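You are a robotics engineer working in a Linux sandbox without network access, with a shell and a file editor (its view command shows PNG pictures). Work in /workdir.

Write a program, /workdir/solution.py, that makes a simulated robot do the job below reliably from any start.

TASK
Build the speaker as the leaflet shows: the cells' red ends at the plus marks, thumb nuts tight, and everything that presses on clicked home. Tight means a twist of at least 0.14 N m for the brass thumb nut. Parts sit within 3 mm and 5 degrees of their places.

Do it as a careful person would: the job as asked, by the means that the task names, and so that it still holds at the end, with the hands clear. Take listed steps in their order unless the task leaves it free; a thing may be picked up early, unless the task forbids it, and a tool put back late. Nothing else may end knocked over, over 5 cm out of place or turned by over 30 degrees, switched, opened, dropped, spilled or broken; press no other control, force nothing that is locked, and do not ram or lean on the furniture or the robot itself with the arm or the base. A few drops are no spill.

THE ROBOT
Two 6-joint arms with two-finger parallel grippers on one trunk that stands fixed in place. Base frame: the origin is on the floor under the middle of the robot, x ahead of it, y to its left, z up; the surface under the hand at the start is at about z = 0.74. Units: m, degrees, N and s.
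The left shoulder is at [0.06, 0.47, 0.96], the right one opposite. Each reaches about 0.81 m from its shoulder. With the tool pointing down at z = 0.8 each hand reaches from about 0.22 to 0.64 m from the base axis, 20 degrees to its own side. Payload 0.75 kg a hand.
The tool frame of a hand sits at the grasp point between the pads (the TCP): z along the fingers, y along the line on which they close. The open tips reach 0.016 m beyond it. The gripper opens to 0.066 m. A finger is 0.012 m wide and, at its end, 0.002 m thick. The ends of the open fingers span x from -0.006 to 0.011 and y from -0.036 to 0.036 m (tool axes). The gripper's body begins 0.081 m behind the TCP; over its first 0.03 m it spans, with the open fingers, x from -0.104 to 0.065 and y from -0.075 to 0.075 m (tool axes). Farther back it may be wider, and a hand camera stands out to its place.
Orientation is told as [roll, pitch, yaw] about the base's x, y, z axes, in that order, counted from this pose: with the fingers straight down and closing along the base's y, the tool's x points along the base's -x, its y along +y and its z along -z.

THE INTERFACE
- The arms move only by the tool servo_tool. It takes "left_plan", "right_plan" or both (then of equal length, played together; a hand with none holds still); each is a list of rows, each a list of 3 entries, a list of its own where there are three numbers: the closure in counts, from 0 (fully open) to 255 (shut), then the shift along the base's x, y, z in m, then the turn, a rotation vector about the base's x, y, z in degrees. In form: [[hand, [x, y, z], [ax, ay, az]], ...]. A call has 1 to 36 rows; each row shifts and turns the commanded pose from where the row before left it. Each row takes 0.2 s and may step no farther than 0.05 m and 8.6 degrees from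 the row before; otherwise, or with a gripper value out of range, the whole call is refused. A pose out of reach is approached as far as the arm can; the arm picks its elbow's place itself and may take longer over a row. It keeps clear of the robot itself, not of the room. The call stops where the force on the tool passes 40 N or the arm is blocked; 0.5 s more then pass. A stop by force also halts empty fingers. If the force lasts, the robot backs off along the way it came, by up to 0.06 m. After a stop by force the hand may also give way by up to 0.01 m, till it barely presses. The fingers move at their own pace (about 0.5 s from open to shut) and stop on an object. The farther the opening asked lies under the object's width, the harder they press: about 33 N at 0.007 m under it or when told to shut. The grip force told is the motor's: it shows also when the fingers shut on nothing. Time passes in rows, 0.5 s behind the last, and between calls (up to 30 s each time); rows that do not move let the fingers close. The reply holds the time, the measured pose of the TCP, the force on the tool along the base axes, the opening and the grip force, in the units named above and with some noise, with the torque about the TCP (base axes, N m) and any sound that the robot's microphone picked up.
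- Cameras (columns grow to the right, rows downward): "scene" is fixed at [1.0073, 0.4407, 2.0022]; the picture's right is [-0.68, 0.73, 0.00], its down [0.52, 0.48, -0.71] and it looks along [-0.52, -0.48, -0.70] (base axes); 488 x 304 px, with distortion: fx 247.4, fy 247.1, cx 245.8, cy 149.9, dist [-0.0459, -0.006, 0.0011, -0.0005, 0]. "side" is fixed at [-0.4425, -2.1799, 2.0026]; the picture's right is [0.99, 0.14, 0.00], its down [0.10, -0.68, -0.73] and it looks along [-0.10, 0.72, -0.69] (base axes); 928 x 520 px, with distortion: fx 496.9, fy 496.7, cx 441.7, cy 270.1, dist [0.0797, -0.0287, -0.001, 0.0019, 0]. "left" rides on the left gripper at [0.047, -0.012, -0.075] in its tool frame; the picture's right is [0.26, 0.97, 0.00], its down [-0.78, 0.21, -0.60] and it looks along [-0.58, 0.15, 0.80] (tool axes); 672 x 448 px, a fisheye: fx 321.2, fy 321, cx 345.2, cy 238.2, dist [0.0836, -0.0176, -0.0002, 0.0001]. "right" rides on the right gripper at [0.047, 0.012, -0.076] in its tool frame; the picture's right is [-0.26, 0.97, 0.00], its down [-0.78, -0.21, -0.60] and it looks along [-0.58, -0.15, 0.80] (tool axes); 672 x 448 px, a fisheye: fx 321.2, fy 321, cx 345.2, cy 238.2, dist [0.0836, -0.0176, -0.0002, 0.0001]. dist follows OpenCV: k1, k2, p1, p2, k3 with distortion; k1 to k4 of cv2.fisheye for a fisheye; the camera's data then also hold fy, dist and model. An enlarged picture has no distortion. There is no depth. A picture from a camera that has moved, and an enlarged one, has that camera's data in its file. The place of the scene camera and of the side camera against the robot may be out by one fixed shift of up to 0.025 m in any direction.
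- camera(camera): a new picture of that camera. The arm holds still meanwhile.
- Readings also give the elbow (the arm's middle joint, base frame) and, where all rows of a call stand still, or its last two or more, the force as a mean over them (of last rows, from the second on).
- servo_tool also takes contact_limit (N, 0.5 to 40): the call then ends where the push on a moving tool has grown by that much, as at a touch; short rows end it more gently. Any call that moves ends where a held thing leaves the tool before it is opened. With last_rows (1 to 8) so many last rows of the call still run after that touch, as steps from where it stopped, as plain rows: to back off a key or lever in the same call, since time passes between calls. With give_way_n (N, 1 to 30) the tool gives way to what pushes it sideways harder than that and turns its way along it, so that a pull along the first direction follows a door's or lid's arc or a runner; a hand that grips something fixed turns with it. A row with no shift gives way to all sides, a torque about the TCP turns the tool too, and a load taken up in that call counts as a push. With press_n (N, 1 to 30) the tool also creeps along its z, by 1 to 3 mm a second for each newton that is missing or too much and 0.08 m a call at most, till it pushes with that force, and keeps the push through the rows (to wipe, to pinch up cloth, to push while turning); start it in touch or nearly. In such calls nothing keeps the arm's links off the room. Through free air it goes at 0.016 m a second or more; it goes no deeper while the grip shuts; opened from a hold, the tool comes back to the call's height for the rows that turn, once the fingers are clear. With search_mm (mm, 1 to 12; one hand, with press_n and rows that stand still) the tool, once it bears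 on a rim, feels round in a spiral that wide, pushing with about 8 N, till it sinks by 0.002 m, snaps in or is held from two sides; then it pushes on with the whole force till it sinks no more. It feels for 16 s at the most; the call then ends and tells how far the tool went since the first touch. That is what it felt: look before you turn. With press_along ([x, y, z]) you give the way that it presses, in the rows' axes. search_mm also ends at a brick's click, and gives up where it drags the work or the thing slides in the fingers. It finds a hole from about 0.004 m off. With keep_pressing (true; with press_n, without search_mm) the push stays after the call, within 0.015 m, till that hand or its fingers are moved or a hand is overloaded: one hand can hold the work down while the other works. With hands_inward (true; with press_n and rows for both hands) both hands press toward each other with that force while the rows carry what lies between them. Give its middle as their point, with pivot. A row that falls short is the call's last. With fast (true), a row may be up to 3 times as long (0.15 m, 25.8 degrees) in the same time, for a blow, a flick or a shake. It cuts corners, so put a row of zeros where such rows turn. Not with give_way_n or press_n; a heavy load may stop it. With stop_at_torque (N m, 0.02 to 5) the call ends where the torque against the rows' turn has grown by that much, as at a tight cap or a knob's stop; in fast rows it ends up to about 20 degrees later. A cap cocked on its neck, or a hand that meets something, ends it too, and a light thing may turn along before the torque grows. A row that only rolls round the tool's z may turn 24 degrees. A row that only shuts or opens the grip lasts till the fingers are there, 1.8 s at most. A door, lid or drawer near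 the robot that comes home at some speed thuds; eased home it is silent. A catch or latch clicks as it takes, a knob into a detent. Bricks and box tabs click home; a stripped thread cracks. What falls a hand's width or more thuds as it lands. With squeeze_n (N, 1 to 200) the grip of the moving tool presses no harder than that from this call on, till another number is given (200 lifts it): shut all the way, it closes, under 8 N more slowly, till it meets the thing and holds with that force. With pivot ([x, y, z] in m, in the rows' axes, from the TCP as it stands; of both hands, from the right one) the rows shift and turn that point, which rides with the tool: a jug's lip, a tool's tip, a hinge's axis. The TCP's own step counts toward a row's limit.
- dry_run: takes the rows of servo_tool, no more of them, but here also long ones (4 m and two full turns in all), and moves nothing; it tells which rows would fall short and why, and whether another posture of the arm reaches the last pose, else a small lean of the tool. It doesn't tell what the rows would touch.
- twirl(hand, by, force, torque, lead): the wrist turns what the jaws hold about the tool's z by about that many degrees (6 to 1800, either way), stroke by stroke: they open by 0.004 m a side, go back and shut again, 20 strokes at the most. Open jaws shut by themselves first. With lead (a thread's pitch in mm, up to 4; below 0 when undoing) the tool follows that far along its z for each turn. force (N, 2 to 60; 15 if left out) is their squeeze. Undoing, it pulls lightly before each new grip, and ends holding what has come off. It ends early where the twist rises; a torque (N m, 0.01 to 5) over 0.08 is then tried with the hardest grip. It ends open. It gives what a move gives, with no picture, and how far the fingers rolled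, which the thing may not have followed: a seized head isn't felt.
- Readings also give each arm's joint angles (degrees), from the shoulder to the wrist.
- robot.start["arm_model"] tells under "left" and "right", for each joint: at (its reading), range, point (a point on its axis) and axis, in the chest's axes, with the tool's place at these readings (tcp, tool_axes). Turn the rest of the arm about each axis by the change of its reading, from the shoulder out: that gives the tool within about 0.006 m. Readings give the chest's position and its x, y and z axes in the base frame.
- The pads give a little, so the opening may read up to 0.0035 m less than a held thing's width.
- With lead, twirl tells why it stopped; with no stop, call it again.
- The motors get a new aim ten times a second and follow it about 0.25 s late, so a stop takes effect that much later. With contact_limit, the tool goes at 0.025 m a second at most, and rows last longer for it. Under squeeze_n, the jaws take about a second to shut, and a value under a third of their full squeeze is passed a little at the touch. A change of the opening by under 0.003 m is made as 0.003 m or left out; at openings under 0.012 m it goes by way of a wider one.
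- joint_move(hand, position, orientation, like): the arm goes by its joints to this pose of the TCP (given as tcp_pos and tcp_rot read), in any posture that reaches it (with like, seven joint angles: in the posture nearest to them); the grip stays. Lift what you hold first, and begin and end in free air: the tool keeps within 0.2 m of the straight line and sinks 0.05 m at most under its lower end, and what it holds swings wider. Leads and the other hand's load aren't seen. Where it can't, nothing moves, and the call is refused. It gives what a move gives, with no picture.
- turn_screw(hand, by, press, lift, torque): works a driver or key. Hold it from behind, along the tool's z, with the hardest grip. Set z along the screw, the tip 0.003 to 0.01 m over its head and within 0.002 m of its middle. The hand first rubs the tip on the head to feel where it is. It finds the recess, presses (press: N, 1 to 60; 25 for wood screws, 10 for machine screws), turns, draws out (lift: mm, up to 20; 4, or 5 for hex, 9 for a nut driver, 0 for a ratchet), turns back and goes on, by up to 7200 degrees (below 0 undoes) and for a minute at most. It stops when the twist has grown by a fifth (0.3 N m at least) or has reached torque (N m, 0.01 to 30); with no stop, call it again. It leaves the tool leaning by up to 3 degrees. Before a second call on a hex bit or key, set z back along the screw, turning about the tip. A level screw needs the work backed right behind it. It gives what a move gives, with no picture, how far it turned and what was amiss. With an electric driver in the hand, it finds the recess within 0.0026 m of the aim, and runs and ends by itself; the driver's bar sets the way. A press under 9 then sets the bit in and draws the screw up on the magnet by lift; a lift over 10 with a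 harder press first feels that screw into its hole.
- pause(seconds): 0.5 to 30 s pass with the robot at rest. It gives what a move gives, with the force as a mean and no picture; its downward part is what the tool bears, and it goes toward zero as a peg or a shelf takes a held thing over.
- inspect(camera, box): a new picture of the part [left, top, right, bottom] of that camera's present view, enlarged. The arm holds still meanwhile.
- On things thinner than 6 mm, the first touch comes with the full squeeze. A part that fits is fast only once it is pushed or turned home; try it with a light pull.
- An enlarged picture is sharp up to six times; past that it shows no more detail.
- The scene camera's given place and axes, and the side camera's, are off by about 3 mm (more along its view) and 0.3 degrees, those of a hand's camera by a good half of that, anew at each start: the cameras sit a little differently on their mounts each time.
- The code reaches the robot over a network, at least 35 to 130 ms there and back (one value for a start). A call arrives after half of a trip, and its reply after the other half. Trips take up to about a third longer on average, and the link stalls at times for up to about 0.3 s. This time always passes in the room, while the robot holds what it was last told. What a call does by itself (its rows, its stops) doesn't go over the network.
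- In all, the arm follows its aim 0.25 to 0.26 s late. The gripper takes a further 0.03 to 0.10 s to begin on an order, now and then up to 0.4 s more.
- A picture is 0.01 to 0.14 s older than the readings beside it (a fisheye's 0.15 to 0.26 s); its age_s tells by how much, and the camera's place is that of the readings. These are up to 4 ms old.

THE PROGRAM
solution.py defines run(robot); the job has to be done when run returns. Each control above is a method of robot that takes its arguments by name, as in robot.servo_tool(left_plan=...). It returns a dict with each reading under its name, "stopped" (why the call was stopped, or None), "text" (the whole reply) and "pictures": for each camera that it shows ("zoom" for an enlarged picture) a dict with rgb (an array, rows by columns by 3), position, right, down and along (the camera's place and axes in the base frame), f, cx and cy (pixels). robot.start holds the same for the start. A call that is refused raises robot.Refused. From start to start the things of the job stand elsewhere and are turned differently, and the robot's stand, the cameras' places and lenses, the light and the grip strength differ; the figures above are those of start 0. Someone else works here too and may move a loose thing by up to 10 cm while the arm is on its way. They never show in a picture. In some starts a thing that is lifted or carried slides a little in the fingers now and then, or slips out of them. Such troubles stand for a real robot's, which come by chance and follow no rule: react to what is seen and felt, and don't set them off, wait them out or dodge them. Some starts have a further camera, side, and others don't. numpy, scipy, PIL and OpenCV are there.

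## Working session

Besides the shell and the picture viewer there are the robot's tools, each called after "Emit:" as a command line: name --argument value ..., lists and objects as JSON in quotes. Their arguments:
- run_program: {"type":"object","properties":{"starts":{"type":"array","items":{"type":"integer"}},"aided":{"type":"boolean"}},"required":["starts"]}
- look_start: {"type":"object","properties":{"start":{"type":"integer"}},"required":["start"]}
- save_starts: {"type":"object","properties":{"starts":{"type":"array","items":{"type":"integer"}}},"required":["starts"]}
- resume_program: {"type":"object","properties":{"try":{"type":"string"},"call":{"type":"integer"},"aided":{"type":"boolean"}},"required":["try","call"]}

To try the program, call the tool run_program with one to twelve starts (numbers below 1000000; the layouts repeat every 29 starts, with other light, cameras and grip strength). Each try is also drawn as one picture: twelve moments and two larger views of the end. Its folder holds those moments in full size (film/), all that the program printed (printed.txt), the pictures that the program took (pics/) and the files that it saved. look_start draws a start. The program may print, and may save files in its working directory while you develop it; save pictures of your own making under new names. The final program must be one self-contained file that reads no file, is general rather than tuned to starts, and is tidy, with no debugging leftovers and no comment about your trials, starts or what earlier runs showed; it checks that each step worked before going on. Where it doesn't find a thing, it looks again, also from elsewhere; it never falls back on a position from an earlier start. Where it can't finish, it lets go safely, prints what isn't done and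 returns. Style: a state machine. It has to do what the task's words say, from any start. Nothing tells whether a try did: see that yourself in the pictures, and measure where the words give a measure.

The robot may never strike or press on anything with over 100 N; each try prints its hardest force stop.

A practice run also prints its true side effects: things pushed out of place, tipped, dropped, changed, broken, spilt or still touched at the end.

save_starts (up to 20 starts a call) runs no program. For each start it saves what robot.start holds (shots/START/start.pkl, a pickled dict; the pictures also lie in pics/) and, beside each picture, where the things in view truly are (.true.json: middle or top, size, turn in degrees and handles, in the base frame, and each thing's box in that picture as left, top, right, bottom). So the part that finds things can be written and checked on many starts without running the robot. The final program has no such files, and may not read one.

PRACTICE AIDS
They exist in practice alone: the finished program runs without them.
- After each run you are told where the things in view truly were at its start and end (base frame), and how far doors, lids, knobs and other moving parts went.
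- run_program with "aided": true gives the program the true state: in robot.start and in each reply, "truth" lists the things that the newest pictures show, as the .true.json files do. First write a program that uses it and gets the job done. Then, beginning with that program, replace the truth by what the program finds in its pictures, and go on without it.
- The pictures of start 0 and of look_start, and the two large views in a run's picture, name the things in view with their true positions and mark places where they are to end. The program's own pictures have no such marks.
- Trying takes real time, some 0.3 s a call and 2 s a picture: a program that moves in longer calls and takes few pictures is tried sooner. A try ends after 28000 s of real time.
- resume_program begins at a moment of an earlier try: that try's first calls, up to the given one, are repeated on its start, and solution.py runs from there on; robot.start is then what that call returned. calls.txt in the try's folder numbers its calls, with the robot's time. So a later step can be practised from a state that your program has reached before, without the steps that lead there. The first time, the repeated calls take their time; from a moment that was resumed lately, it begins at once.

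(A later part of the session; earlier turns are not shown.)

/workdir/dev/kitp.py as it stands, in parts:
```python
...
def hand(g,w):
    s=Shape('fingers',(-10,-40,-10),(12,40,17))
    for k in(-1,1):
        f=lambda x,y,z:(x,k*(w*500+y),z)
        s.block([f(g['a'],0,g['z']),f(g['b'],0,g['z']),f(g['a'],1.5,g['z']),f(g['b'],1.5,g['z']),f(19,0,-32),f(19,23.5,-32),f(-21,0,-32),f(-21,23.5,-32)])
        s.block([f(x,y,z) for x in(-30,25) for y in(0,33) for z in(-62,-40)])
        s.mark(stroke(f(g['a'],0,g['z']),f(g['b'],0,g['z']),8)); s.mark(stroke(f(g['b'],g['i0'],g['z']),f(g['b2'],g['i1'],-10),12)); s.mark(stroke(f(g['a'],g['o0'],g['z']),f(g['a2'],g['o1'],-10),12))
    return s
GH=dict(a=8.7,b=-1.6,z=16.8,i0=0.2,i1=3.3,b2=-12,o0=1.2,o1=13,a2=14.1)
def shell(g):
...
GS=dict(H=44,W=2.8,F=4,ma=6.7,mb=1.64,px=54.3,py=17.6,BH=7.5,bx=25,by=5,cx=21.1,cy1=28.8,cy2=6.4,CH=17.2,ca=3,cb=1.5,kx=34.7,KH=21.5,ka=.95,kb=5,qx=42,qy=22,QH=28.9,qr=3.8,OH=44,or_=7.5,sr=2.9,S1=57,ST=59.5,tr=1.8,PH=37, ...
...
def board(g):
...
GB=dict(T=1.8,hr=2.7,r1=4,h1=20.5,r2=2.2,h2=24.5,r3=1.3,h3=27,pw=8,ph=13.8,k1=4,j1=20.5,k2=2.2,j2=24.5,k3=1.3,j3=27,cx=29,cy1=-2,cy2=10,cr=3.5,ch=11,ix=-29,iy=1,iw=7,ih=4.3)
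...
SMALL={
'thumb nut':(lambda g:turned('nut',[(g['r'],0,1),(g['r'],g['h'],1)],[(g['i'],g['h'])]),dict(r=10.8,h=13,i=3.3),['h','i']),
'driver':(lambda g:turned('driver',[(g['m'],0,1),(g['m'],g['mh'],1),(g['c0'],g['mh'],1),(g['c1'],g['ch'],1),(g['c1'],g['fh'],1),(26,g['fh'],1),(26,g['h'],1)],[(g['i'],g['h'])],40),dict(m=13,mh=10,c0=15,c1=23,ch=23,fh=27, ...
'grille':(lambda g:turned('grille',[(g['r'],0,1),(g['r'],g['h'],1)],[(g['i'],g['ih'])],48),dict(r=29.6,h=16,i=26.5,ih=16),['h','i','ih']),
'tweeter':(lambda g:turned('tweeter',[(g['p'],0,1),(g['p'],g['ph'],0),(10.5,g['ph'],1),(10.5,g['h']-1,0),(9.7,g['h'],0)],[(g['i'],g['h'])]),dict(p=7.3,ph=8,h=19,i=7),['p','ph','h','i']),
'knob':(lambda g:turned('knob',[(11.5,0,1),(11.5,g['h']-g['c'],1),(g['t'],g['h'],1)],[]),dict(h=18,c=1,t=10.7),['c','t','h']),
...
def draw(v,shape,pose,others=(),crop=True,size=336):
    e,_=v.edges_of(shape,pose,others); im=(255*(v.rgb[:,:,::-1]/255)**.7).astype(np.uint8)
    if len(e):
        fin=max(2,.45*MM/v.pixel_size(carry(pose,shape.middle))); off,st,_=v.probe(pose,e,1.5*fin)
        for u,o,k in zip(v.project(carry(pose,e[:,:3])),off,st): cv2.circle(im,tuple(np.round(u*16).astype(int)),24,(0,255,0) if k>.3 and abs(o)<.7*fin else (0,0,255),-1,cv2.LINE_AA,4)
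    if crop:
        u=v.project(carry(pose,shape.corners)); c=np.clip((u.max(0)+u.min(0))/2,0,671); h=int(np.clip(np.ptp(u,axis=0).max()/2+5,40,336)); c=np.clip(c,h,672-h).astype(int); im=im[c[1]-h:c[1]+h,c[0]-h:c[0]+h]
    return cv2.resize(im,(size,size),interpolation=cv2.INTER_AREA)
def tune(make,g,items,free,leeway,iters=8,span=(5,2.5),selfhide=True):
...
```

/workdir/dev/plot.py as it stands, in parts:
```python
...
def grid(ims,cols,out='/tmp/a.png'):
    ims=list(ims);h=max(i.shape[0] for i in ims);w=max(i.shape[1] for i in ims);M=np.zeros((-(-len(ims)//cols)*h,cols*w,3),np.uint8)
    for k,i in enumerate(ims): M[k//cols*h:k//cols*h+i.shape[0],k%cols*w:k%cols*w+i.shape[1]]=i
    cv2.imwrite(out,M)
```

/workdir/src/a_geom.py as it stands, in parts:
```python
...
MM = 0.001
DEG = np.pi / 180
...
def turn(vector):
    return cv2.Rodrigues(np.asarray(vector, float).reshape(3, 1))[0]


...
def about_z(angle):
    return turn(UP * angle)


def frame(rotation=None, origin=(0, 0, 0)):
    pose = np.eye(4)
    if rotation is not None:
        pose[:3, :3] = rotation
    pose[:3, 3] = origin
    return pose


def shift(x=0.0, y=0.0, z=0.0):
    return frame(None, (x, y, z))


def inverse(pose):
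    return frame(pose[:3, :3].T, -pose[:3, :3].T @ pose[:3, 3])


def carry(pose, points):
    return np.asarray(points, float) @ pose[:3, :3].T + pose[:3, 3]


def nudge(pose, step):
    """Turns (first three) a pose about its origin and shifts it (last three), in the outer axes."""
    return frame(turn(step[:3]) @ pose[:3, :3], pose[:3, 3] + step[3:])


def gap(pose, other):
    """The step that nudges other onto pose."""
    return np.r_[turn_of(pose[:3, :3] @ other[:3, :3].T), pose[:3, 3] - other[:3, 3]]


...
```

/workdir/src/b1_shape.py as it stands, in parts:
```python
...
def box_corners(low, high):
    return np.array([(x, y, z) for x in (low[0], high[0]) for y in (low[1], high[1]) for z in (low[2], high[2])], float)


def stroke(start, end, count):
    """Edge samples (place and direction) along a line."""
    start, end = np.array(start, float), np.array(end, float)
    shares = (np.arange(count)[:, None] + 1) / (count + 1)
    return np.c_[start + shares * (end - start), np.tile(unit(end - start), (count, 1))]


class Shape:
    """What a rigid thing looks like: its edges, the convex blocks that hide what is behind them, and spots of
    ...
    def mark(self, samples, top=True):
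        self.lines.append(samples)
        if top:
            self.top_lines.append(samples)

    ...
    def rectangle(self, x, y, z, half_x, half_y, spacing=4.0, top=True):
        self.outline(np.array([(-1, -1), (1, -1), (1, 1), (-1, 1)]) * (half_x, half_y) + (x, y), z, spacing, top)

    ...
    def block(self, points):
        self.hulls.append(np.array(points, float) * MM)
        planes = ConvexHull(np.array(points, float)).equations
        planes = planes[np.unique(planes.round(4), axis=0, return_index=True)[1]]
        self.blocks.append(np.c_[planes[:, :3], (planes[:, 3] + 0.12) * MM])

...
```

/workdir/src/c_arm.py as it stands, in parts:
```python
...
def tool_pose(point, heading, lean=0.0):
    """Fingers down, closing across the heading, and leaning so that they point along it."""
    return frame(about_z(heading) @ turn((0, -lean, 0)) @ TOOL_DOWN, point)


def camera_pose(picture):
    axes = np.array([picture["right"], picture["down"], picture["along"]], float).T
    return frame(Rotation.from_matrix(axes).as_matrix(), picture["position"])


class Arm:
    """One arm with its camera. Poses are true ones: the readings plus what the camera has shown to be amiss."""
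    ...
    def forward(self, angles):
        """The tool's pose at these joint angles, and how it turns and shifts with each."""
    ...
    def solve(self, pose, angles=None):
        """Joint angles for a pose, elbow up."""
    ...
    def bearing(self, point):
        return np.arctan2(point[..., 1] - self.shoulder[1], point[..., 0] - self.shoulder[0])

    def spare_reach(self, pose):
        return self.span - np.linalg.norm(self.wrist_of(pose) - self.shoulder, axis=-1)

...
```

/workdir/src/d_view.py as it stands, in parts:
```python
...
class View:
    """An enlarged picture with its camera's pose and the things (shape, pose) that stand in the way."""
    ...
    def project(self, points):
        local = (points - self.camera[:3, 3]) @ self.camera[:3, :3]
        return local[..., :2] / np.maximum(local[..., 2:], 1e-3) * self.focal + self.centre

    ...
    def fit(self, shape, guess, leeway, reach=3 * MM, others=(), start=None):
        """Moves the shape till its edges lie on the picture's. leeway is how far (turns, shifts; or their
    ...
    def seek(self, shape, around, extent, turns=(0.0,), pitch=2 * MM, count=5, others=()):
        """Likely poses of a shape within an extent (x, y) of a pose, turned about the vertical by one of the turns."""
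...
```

View /tmp/a.png

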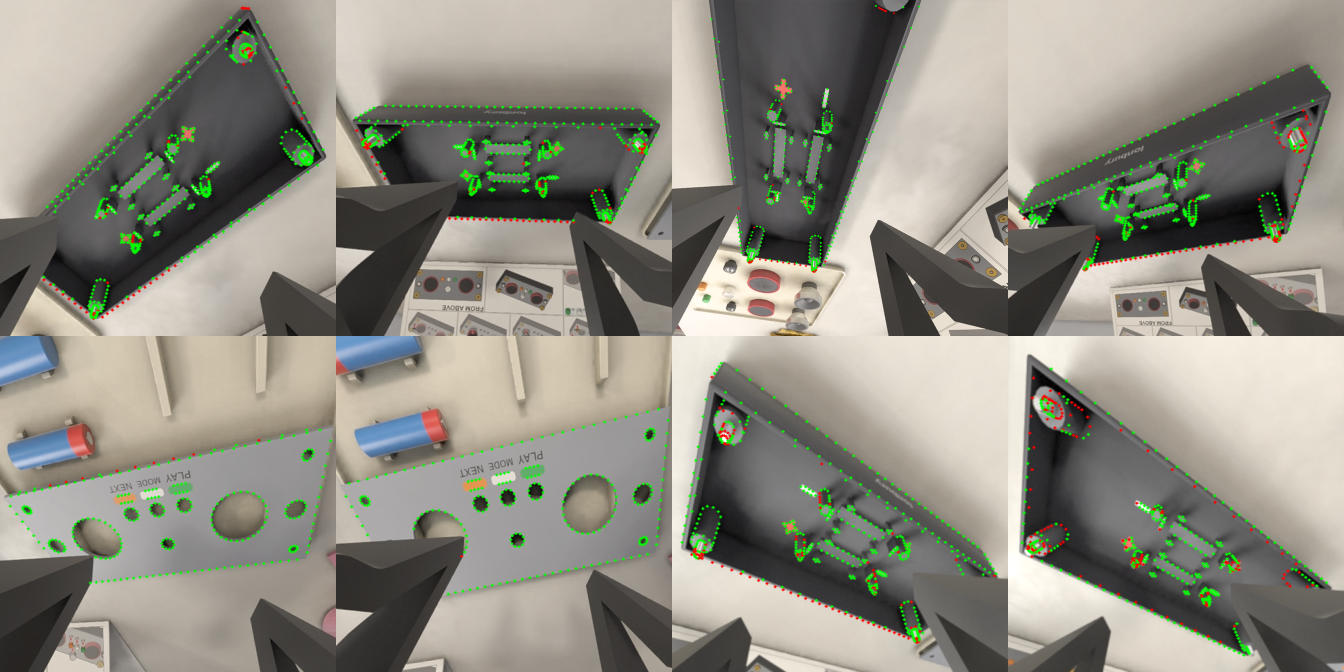

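```bash
cd /workdir/dev; cat >> kitp.py <<'E'
def rough():
    s=Shape('shell',(-130,-55,0),(130,55,58)); s.block(box_corners((-130,-55,0),(130,55,44))); s.rectangle(0,0,44,130,55,6); s.rectangle(0,0,0,130,55,6,False)
    for k in(-1,1):
        for t in(-1,1): s.mark(stroke((t*130,k*55,0),(t*130,k*55,44),8),False)
    return s
E
cat > cal2.py <<'E'
from kitp import *
out=pickle.load(open('/tmp/cal1.pkl','rb')); items=[];keys=[];ag=[]
Ms={(s,k):Arm(None,k,pickle.load(open(f'../runs/016_start{s}/log.pkl','rb'))[0]).mount for s in(19,7) for k in('left','right')}
L=[4*DEG]*3+[.02]*3; S=shell(GS)
for (s,i),(l,W,P,q) in out.items():
    if 'shell' not in l['tag']: continue
    C=camera_pose(l['pic']); v=View(l['pic'],C,[(hand(GH,l['opening']),C@inverse(Ms[s,l['side']]))])
    f=v.fit(rough(),P,L,10*MM); f=v.fit(S,f.pose,L,2*MM); ag.append(round(f.agreement,2))
    if f.agreement>.7: items.append([v,f.pose]);keys.append((s,i))
print(np.array(ag))
g=tune(shell,GS,items,list(GS),L,8,(5,2.5))
for k,it in zip(keys,items): out[k]=(out[k][0],out[k][1],it[1],1)
pickle.dump((out,g),open('/tmp/cal2.pkl','wb'))
ims=[draw(it[0],shell(g),it[1],size=448) for it in items[3:12:4]]
def find(tag,S,yaws,lee,z=None):
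    its=[]
    for s in(19,7):
        st,T,log=pickle.load(open(f'../runs/016_start{s}/log.pkl','rb'))
        for l in log:
            if not l['tag'].endswith(tag): continue
            side=l['side']; ref=[(o[1],o[2]) for k,o in out.items() if k[0]==s and o[0]['side']==side and o[3]>.9 and (side=='right' or 'panel' in o[0]['tag'])]
            r=np.mean([gap(a,b)[:3] for a,b in ref],0); C=camera_pose(l['pic']); C=frame(turn(r)@C[:3,:3],C[:3,3]); t=T[l['tag']][0]
            v=View(l['pic'],C,[(hand(GH,l['opening']),C@inverse(Ms[s,side]))]); W=frame(about_z(t['yaw']*DEG),(*t['centre'][:2],z or t['foot_top_z'][0]))
            c=v.seek(S,W,(.02,.02),yaws,1*MM,8); 
            if not c: continue
            f=max((v.fit(S,p,lee,4*MM) for p in c),key=lambda f:f.score); print('%.2f'%f.agreement,end=' ')
            if f.agreement>.45: its.append([v,f.pose])
    return its
B=board(GB); its=find('board',B,np.arange(-6,7,3)*DEG,[8*DEG]*3+[.02]*3,.757); g=tune(board,GB,its,list(GB),L,10,(9,2.5)); ims+=[draw(it[0],board(g),it[1],size=448) for it in its[1::2][:3]]
grid(ims,3,'/tmp/b.png'); ims=[]
for tag,(mk,g,free) in SMALL.items():
    its=find(tag,mk(g),[0],[1*DEG,1*DEG,1e-4,.02,.02,.01]); print(tag,end=' '); g=tune(mk,g,its,free,[.3*DEG,.3*DEG,1e-4,.02,.02,.01],10,(12,3)); ims+=[draw(it[0],mk(g),it[1],size=300) for it in its[-2:]]
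grid(ims,4)
E
timeout 550 python3 cal2.py
```

```text
[0.88 0.6  0.7  0.88 0.8  0.81 0.83 0.83 0.76 0.81 0.78 0.71 0.61 0.54 0.65 0.5  0.86 0.52 0.82 0.79 0.8  0.83 0.66 0.81 0.84 0.82 0.75 0.76]
inl 0.86 {'H': 41.72, 'W': 2.74, 'F': 3.33, 'ma': 6.85, 'mb': 1.82, 'px': 54.06, 'py': 17.57, 'BH': 7.09, 'bx': 25.0, 'by': 4.88, 'cx': 21.01, 'cy1': 28.62, 'cy2': 6.43, 'CH': 16.61, 'ca': 2.98, 'cb': 1.48, 'kx': 34.5, 'KH': 20.85, 'ka': 1.19, 'kb': 5.05, 'qx': 42.06, 'qy': 22.03, 'QH': 28.13, 'qr': 3.69, 'OH': 43.4, 'or_': 7.52, 'sr': 2.83, 'S1': 56.18, 'ST': 57.35, 'tr': 2.03, 'PH': 36.15, 'P1': 34.28, 'pr': 0.98, 'pr2': 1.67}
0.69 0.60 0.74 0.71 0.71 0.68 0.65 0.63 inl 0.85 {'T': 2.38, 'hr': 2.66, 'r1': 4.94, 'h1': 20.03, 'r2': 2.72, 'h2': 24.46, 'r3': 1.42, 'h3': 26.84, 'pw': 7.82, 'ph': 13.17, 'k1': 4.21, 'j1': 19.87, 'k2': 2.66, 'j2': 24.52, 'k3': 1.4, 'j3': 26.81, 'cx': 29.04, 'cy1': -2.02, 'cy2': 10.03, 'cr': 3.84, 'ch': 10.76, 'ix': -29.05, 'iy': 1.01, 'iw': 6.87, 'ih': 4.59}
0.72 0.68 thumb nut inl 0.75 {'r': 10.8, 'h': 12.27, 'i': 3.28}
0.64 0.50 0.27 0.29 driver inl 0.84 {'m': 14.76, 'mh': 10.55, 'c0': 14.76, 'c1': 25.89, 'ch': 25.8, 'fh': 25.89, 'h': 39.0, 'i': 22.96}
1.00 0.99 1.00 0.98 grille inl 0.98 {'r': 29.6, 'h': 15.84, 'i': 26.36, 'ih': 15.93}
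1.00 0.91 1.00 0.87 tweeter inl 0.88 {'p': 7.07, 'ph': 8.32, 'h': 19.49, 'i': 7.0}
0.92 0.87 0.81 knob inl 0.77 {'h': 17.92, 'c': 1.1, 't': 10.71}
0.92 0.89 0.94 cap inl 0.80 {'h': 14.15, 'c': 1.43, 't': 6.76}
```

View /tmp/b.png

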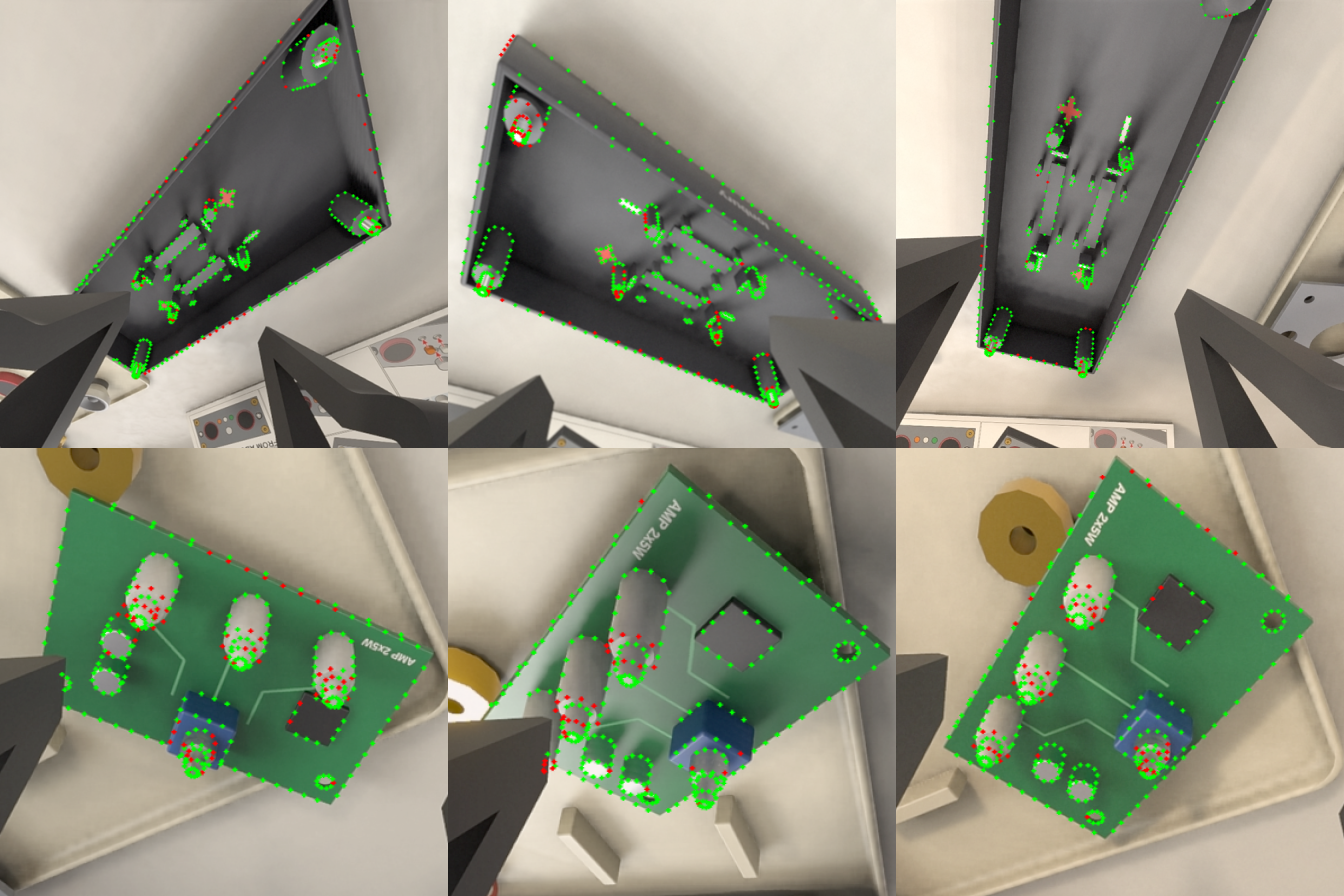

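View /tmp/a.png

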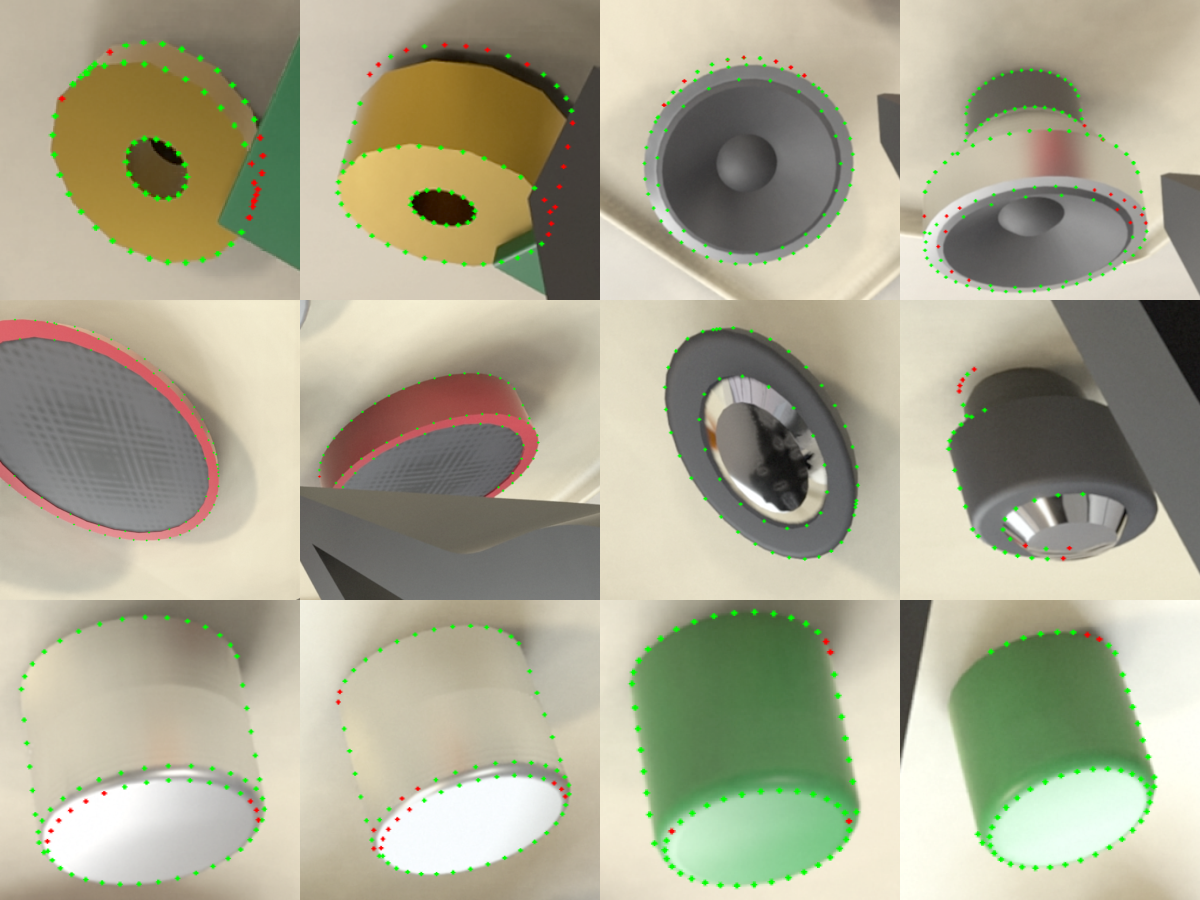

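```bash
cd /workdir/dev; cat > chk.py <<'E'
from kitp import *
for s in(19,7):
    st,T,log=pickle.load(open(f'../runs/016_start{s}/log.pkl','rb')); A={k:Arm(None,k,st) for k in('left','right')}
    prev=None;k=0
    for i,l in enumerate(log):
        if i<36 or 'shell' in l['tag']: continue
        k=k+1 if l['tag']==prev else 0; prev=l['tag']; a=A[l['side']]; target=np.array(T[l['tag']][0]['centre']); lean=(0,35)[k]
        for _ in range(20):
            P=tool_pose((0,0,0),a.bearing(target),lean*DEG); los=P[:3,:3]@np.array([-np.sin(22*DEG),0,np.cos(22*DEG)]); P[:3,3]=target-.15*los-P[:3,:3]@a.mount[:3,3]
            if a.spare_reach(P)>.015: break
            lean+=2
        e=gap(a.forward(l['q'])[0],P); print(s,i,P[:3,3].round(3),(e[:3]/DEG).round(1),(e[3:]/MM).round(0),(a.solve(P)/DEG).round(0),(l['q']/DEG).round(0))
E
timeout 100 python3 chk.py; tail -32 ../runs/016_start7/calls.txt | cut -c1-110 | tr '\n' ';'
```

```text
19 36 [0.43 0.27 0.82] [-26.6   6.2 -11.7] [-30. -91.   1.] [ 29.  26. 103.  -0.  52.  -2.] [ 30.  29. 103.  36.  49. -37.]
19 37 [0.4  0.28 0.8 ] [ 2.5  5.3 -2.2] [ 11. -15.  -3.] [ 28.  16. 138. -10.  -9.   7.] [ 29.  18. 131.  48.   4. -52.]
19 38 [0.31 0.35 0.81] [ 8.8 -8.   4.1] [38. 27. -4.] [ 26.   6. 136.  -0.  37.  -3.] [ 26.   9. 134. -20.  35.  18.]
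19 39 [0.28 0.37 0.8 ] [-9.6  8.6 -6.3] [-35. -36.  14.] [ 23.   3. 168.  -7. -26.   2.] [  23.   -4.  168.  130.   22. -136.]
19 47 [ 0.54 -0.27  0.83] [-0.9  8.5 29.8] [  2.   6. -10.] [22. 41. 72.  0. 67. -1.] [ 23.  50.  59.   0.  80. -31.]
19 48 [ 0.51 -0.29  0.81] [-4.8  0.1  7. ] [7. 4. 1.] [ 22.  25. 116.  16.   4. -18.] [ 22.  26. 113.   9.   9. -19.]
19 49 [ 0.46 -0.28  0.82] [4.7 2.3 5. ] [-3. 17. -7.] [26. 29. 97. -0. 54. -2.] [ 26.  31.  95.   7.  54. -11.]
19 50 [ 0.42 -0.29  0.8 ] [-0.1 -0.3  1.6] [-1.  6.  5.] [ 25.  18. 134. -13.  -7.  11.] [ 26.  17. 133. -18.  -6.  15.]
19 51 [ 0.4  -0.24  0.82] [4.3 3.3 1.8] [-7. 16. -7.] [ 34.  24. 105.  -0.  51.  -2.] [ 34.  26. 104.   7.  51.  -8.]
19 52 [ 0.37 -0.26  0.8 ] [-3.   4.   0.3] [-14.  -4.  -6.] [  33.   14.  140.  170.    9. -172.] [  34.   14.  140.  163.    4. -165.]
19 53 [ 0.39 -0.34  0.82] [2.9 5.7 1.1] [-21.   1.  -7.] [ 22.  17. 118.  -0.  45.  -2.] [ 21.  18. 120.   6.  47.  -9.]
19 54 [ 0.36 -0.35  0.8 ] [-0.8  1.9  0.8] [-8.  2. -1.] [  21.    9.  152.  172.   16. -175.] [  22.    8.  152.  171.   13. -174.]
19 55 [ 0.33 -0.39  0.81] [ 1.3  2.9 -0.5] [-13.  -0.  -2.] [ 16.   8. 134.  -0.  38.  -3.] [ 15.   7. 135.   3.  40.  -6.]
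19 56 [ 0.3 -0.4  0.8] [0.4 0.5 0.7] [-0.  3.  1.] [  13.    3.  165.  172.   24. -177.] [  13.    3.  165.  170.   23. -175.]
7 36 [0.43 0.2  0.82] [-15.7 -25.7   9. ] [-114.  145.   14.] [36. 31. 93. -0. 56. -2.] [  25.   -5.  155.   98.    1. -100.]
7 37 [0.4  0.22 0.8 ] [3.2 3.7 9.1] [-86. 122.  31.] [ 35.  19. 131. -15.  -5.  13.] [  25.   -5.  155.   97.    1. -101.]
7 38 [0.33 0.31 0.81] [-51.7  -2.4 -40.5] [-173.  -79.   91.] [ 31.  11. 128.  -0.  40.  -2.] [ 33. -14. 155.  71.  52. -97.]
7 39 [0.3  0.33 0.8 ] [-10.7  26.6 -42.4] [-136.  -85.   41.] [ 29.   6. 160.  -7. -21.   3.] [ 37.  -1. 153.  67.  41. -89.]
7 47 [ 0.52 -0.32  0.83] [-11.1  19.1  26.1] [  8. -25. -13.] [18. 36. 82. -0. 62. -1.] [ 19.  52.  57.  -9.  91. -26.]
7 48 [ 0.49 -0.33  0.81] [-9.1  7.2 -1.4] [  9. -36.  10.] [ 18.  21. 123.  56.   1. -57.] [ 15.  21. 116. -13.  18.   7.]
7 49 [ 0.44 -0.33  0.82] [25.2 -3.2 15.4] [ 5. 95. 19.] [ 21.  24. 106.  -0.  50.  -2.] [ 22.  26. 104.  34.  46. -39.]
7 50 [ 0.41 -0.34  0.8 ] [-9.4  2.2 -8.6] [  1. -52.  11.] [ 20.  14. 141.  -9. -10.   6.] [ 17.  10. 141. -95.   9.  94.]
7 51 [ 0.33 -0.36  0.82] [ 18.5 -13.9   5.6] [44. 70. 13.] [ 23.   8. 133.  -0.  40.  -2.] [ 23.   9. 132.  33.  23. -36.]
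7 52 [ 0.3  -0.37  0.8 ] [-18.   24.5  -5.1] [-52. -57. -31.] [  20.    2.  164.  172.   21. -177.] [ 19.   4. 159. -30.  14.  26.]
7 53 [ 0.38 -0.4   0.82] [ -2.2 -57.2  -7.4] [168. -13.  90.] [ 13.  13. 124.  -0.  42.  -2.] [  14.   14.  124. -127.   21.  127.]
7 54 [ 0.35 -0.41  0.8 ] [ 1.4 29.2  4.4] [-88.   9. -30.] [ 11.   6. 157.  -7. -18.   4.] [ 11.   7. 155.  42.  16. -46.]
7 55 [ 0.33 -0.46  0.81] [-18.1 -25.   -6.7] [ 82. -62.  24.] [  3.   6. 136.  -0.  38.  -3.] [  4.   7. 136. -58.  24.  56.]
7 56 [ 0.3  -0.46  0.8 ] [15.8 24.4  8.7] [-55.  62.  -2.] [ -0.   2. 168.  -8. -25.   2.] [  1.  -2. 162.  65.  23. -69.]
96 156.2 s servo_tool;97 158.4 s servo_tool;98 158.5 s inspect;99 160.5 s servo_tool;100 160.6 s inspect;101 164.3 s servo_tool;102 164.4 s inspect;103 171.1 s servo_tool;104 171.9 s servo_tool;105 172.0 s inspect;106 179.9 s servo_tool;107 182.7 s servo_tool;108 182.8 s inspect;109 187.4 s servo_tool;110 187.5 s inspect;111 190.7 s servo_tool;112 190.7 s inspect;113 194.6 s servo_tool;114 194.6 s inspect;115 198.2 s servo_tool;116 198.3 s inspect;117 202.7 s servo_tool;118 202.8 s inspect;119 206.6 s servo_tool;120 206.7 s inspect;121 211.3 s servo_tool;122 211.3 s inspect;123 214.5 s servo_tool;124 214.6 s inspect;125 217.4 s servo_tool;126 217.5 s inspect;127 221.3 s servo_tool;
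```

```bash
cd /workdir/dev; cat > cal3.py <<'E'
from kitp import *
out,g=pickle.load(open('/tmp/cal2.pkl','rb')); fing=[]; Mg={}
for s in(19,7):
    st,T,log=pickle.load(open(f'../runs/016_start{s}/log.pkl','rb'))
    for side in('left','right'):
        a=Arm(None,side,st); obs=[(l,W,inverse(camera_pose(l['pic']))@P) for (s_,i),(l,W,P,q) in out.items() if s_==s and l['side']==side and (q==1 or 'panel' in l['tag'])]
        names=sorted({o[0]['tag'] for o in obs}); Ws={o[0]['tag']:o[1] for o in obs}
        def res(x,full=False,ns=1):
            M=nudge(a.given_mount,x[6:12]); R=[]
            for l,W,X in obs:
                k=15+3*names.index(l['tag']); Wn=nudge(W,np.r_[0,0,x[k:k+3],0]); q=a.solve(camera_pose(l['pic'])@inverse(a.given_mount),l['q']); Tq,J=a.forward(q)
                dq=x[:6].copy(); dq[[1,2,4]]+=x[12:15]*J[5,[1,2,4]]*-1*ns
                R.append(gap(a.forward(q+dq)[0]@M@X,Wn))
            R=np.array(R)
            if full: return R
            return np.r_[(R/([.2*DEG]*3+[.7*MM]*3)).ravel(),x[:6]/(2*DEG),x[6:9]/(.25*DEG),x[9:12]/(1.5*MM),x[12:15]/(4*DEG),x[15:]/np.tile([.5*DEG,.7*MM,.7*MM],len(names))]
        for ns in(0,1):
            x=least_squares(lambda x:res(x,ns=ns),np.zeros(15+3*len(names)),x_scale=1e-3).x; R=res(x,True,ns)
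            print(s,side,len(obs),'dq',x[:6]/DEG,'M',x[6:9]/DEG,x[9:12]/MM,'c',x[12:15]/DEG,'rms',R[:,:3].std(0)/DEG,R[:,3:].std(0)/MM)
        M=nudge(a.given_mount,x[6:12])
        for l in log:
            if l['tag']=='finger' and l['side']==side and l['opening']>.01: fing.append([View(l['pic'],M),np.eye(4),l['opening']])
L=[.05*DEG]*3+[.002]*3
for it in fing: it[1]=it[0].fit(hand(GH,it[2]),it[1],L,3*MM).pose
g=tune(lambda g,w=.066:hand(g,w),GH,fing,[k for k in GH if k not in('a','z')],L,8,(8,3),False)
print(np.array([it[1][:3,3]/MM for it in fing]))
grid([draw(it[0],hand(g,it[2]),it[1],crop=False) for it in fing[:2]+fing[3:5]],4)
E
timeout 400 python3 cal3.py
```

```text
19 left 13 dq [ 0.44  0.59 -0.33 -0.19 -1.36 -2.05] M [-0.04 -0.4  -0.03] [ 5.07  1.23 -6.88] c [ 0. -0. -0.] rms [0.32 0.37 0.09] [0.47 0.47 1.8 ]
19 left 13 dq [ 0.43 -1.99  1.11 -0.17 -1.79 -2.25] M [-0.09 -0.15 -0.01] [ 3.92  1.15 -4.21] c [ 3.07 -0.87 -1.24] rms [0.22 0.51 0.06] [0.51 0.48 0.82]
19 right 5 dq [ 1.04  0.1   0.14 -2.66 -0.8   0.46] M [-0.06 -0.38  0.02] [ 1.36 -0.01  0.51] c [0. 0. 0.] rms [0.22 0.56 0.05] [0.37 0.18 0.48]
19 right 5 dq [ 1.03 -0.34  0.25 -2.66 -0.92  0.45] M [-0.06 -0.35  0.01] [1.16 0.03 0.39] c [ 0.52  0.59 -2.31] rms [0.21 0.56 0.06] [0.36 0.22 0.54]
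7 left 11 dq [-0.06 -0.49  0.34  1.81 -1.77 -0.77] M [0.37 0.01 0.02] [-0.23 -0.17 -1.08] c [-0. -0. -0.] rms [0.15 0.25 0.04] [0.44 0.49 0.85]
7 left 11 dq [-0.1  -1.39  2.06  1.85 -2.06 -0.92] M [0.34 0.05 0.02] [-0.46 -0.34 -1.45] c [ 1.2  -3.78 -1.84] rms [0.18 0.17 0.06] [0.3  0.36 0.38]
7 right 6 dq [-1.24 -0.02  0.25  2.49  0.74 -0.01] M [-0.08 -0.04  0.02] [ 0.55 -0.6   0.42] c [-0. -0. -0.] rms [0.18 0.04 0.06] [0.4  0.24 0.19]
7 right 6 dq [-1.24  0.48  0.07  2.49  0.75  0.01] M [-0.08 -0.03  0.02] [ 0.53 -0.62  0.31] c [-0.91  0.45 -0.51] rms [0.17 0.03 0.06] [0.39 0.23 0.12]
inl 0.93 {'a': 8.7, 'b': -1.84, 'z': 16.8, 'i0': 0.17, 'i1': 3.03, 'b2': -11.7, 'o0': 0.62, 'o1': 12.22, 'a2': 14.22}
[[ 0.56  0.95  0.39]
 [ 2.17 -0.01 -3.63]
 [ 0.59  0.95  0.31]
 [ 0.74  0.44  0.11]
 [ 2.11  1.35 -3.18]
 [ 0.78  0.46 -0.03]
 [ 1.18  1.72 -0.37]
 [ 1.03  1.63  0.26]
 [ 1.17  1.73 -0.33]
 [ 0.86 -0.48  0.02]
 [ 2.22  0.56 -3.44]
 [ 0.86 -0.49  0.04]]
```

```bash
cd /workdir/dev; cat > tray0.py <<'E'
from kitp import *
def pin(p):
    K=np.array([[p['f'],0,p['cx']],[0,p['fy'],p['cy']],[0,0,1]]);N=np.array([[330,0,336],[0,330,330],[0,0,1.]])
    m=cv2.fisheye.initUndistortRectifyMap(K,np.array(p['dist'],float),np.eye(3),N,(672,672),cv2.CV_32FC1); return dict(p,rgb=cv2.remap(p['rgb'],*m,cv2.INTER_CUBIC),f=330,cx=336,cy=330)
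ims=[]
for s,i,dq in((19,1,[0.44,0.59,-0.33,-0.19,-1.36,-2.05]),(7,1,[-0.06,-0.49,0.34,1.81,-1.77,-0.77]),(19,8,[1.04,.1,.14,-2.66,-.8,.46]),(7,8,[-1.24,0,.25,2.49,.74,0])):
    st,T,log=pickle.load(open(f'../runs/016_start{s}/log.pkl','rb')); l=log[i]; a=Arm(None,l['side'],st); C=a.forward(l['q']+np.array(dq)*DEG)[0]@a.mount; v=View(pin(l['pic']),C)
    if i==1: t=T['speaker front panel'][0]; F=frame(about_z((t['yaw']+90)*DEG),(*t['centre'][:2],.75))@shift(-.09)
    else: g=T['round grille']; F=frame(about_z((g[0]['yaw']-90)*DEG),(*np.mean([x['centre'][:2] for x in g[:2]],0),.75))@shift(-.02)
    X,Y=np.meshgrid(np.arange(.2,-.2,-.001),np.arange(.2,-.2,-.001),indexing='ij'); u=v.project(carry(F,np.dstack([X,Y,0*X]))).astype(np.float32)
    im=cv2.remap(v.rgb[:,:,::-1],u[...,0],u[...,1],cv2.INTER_CUBIC); im[::50,::4]=(0,0,255); im[::4,::50]=(0,0,255); ims.append(cv2.resize(im,None,fx=1.5,fy=1.5))
grid(ims,2)
E
timeout 100 python3 tray0.py
```

```text
(no output)
```

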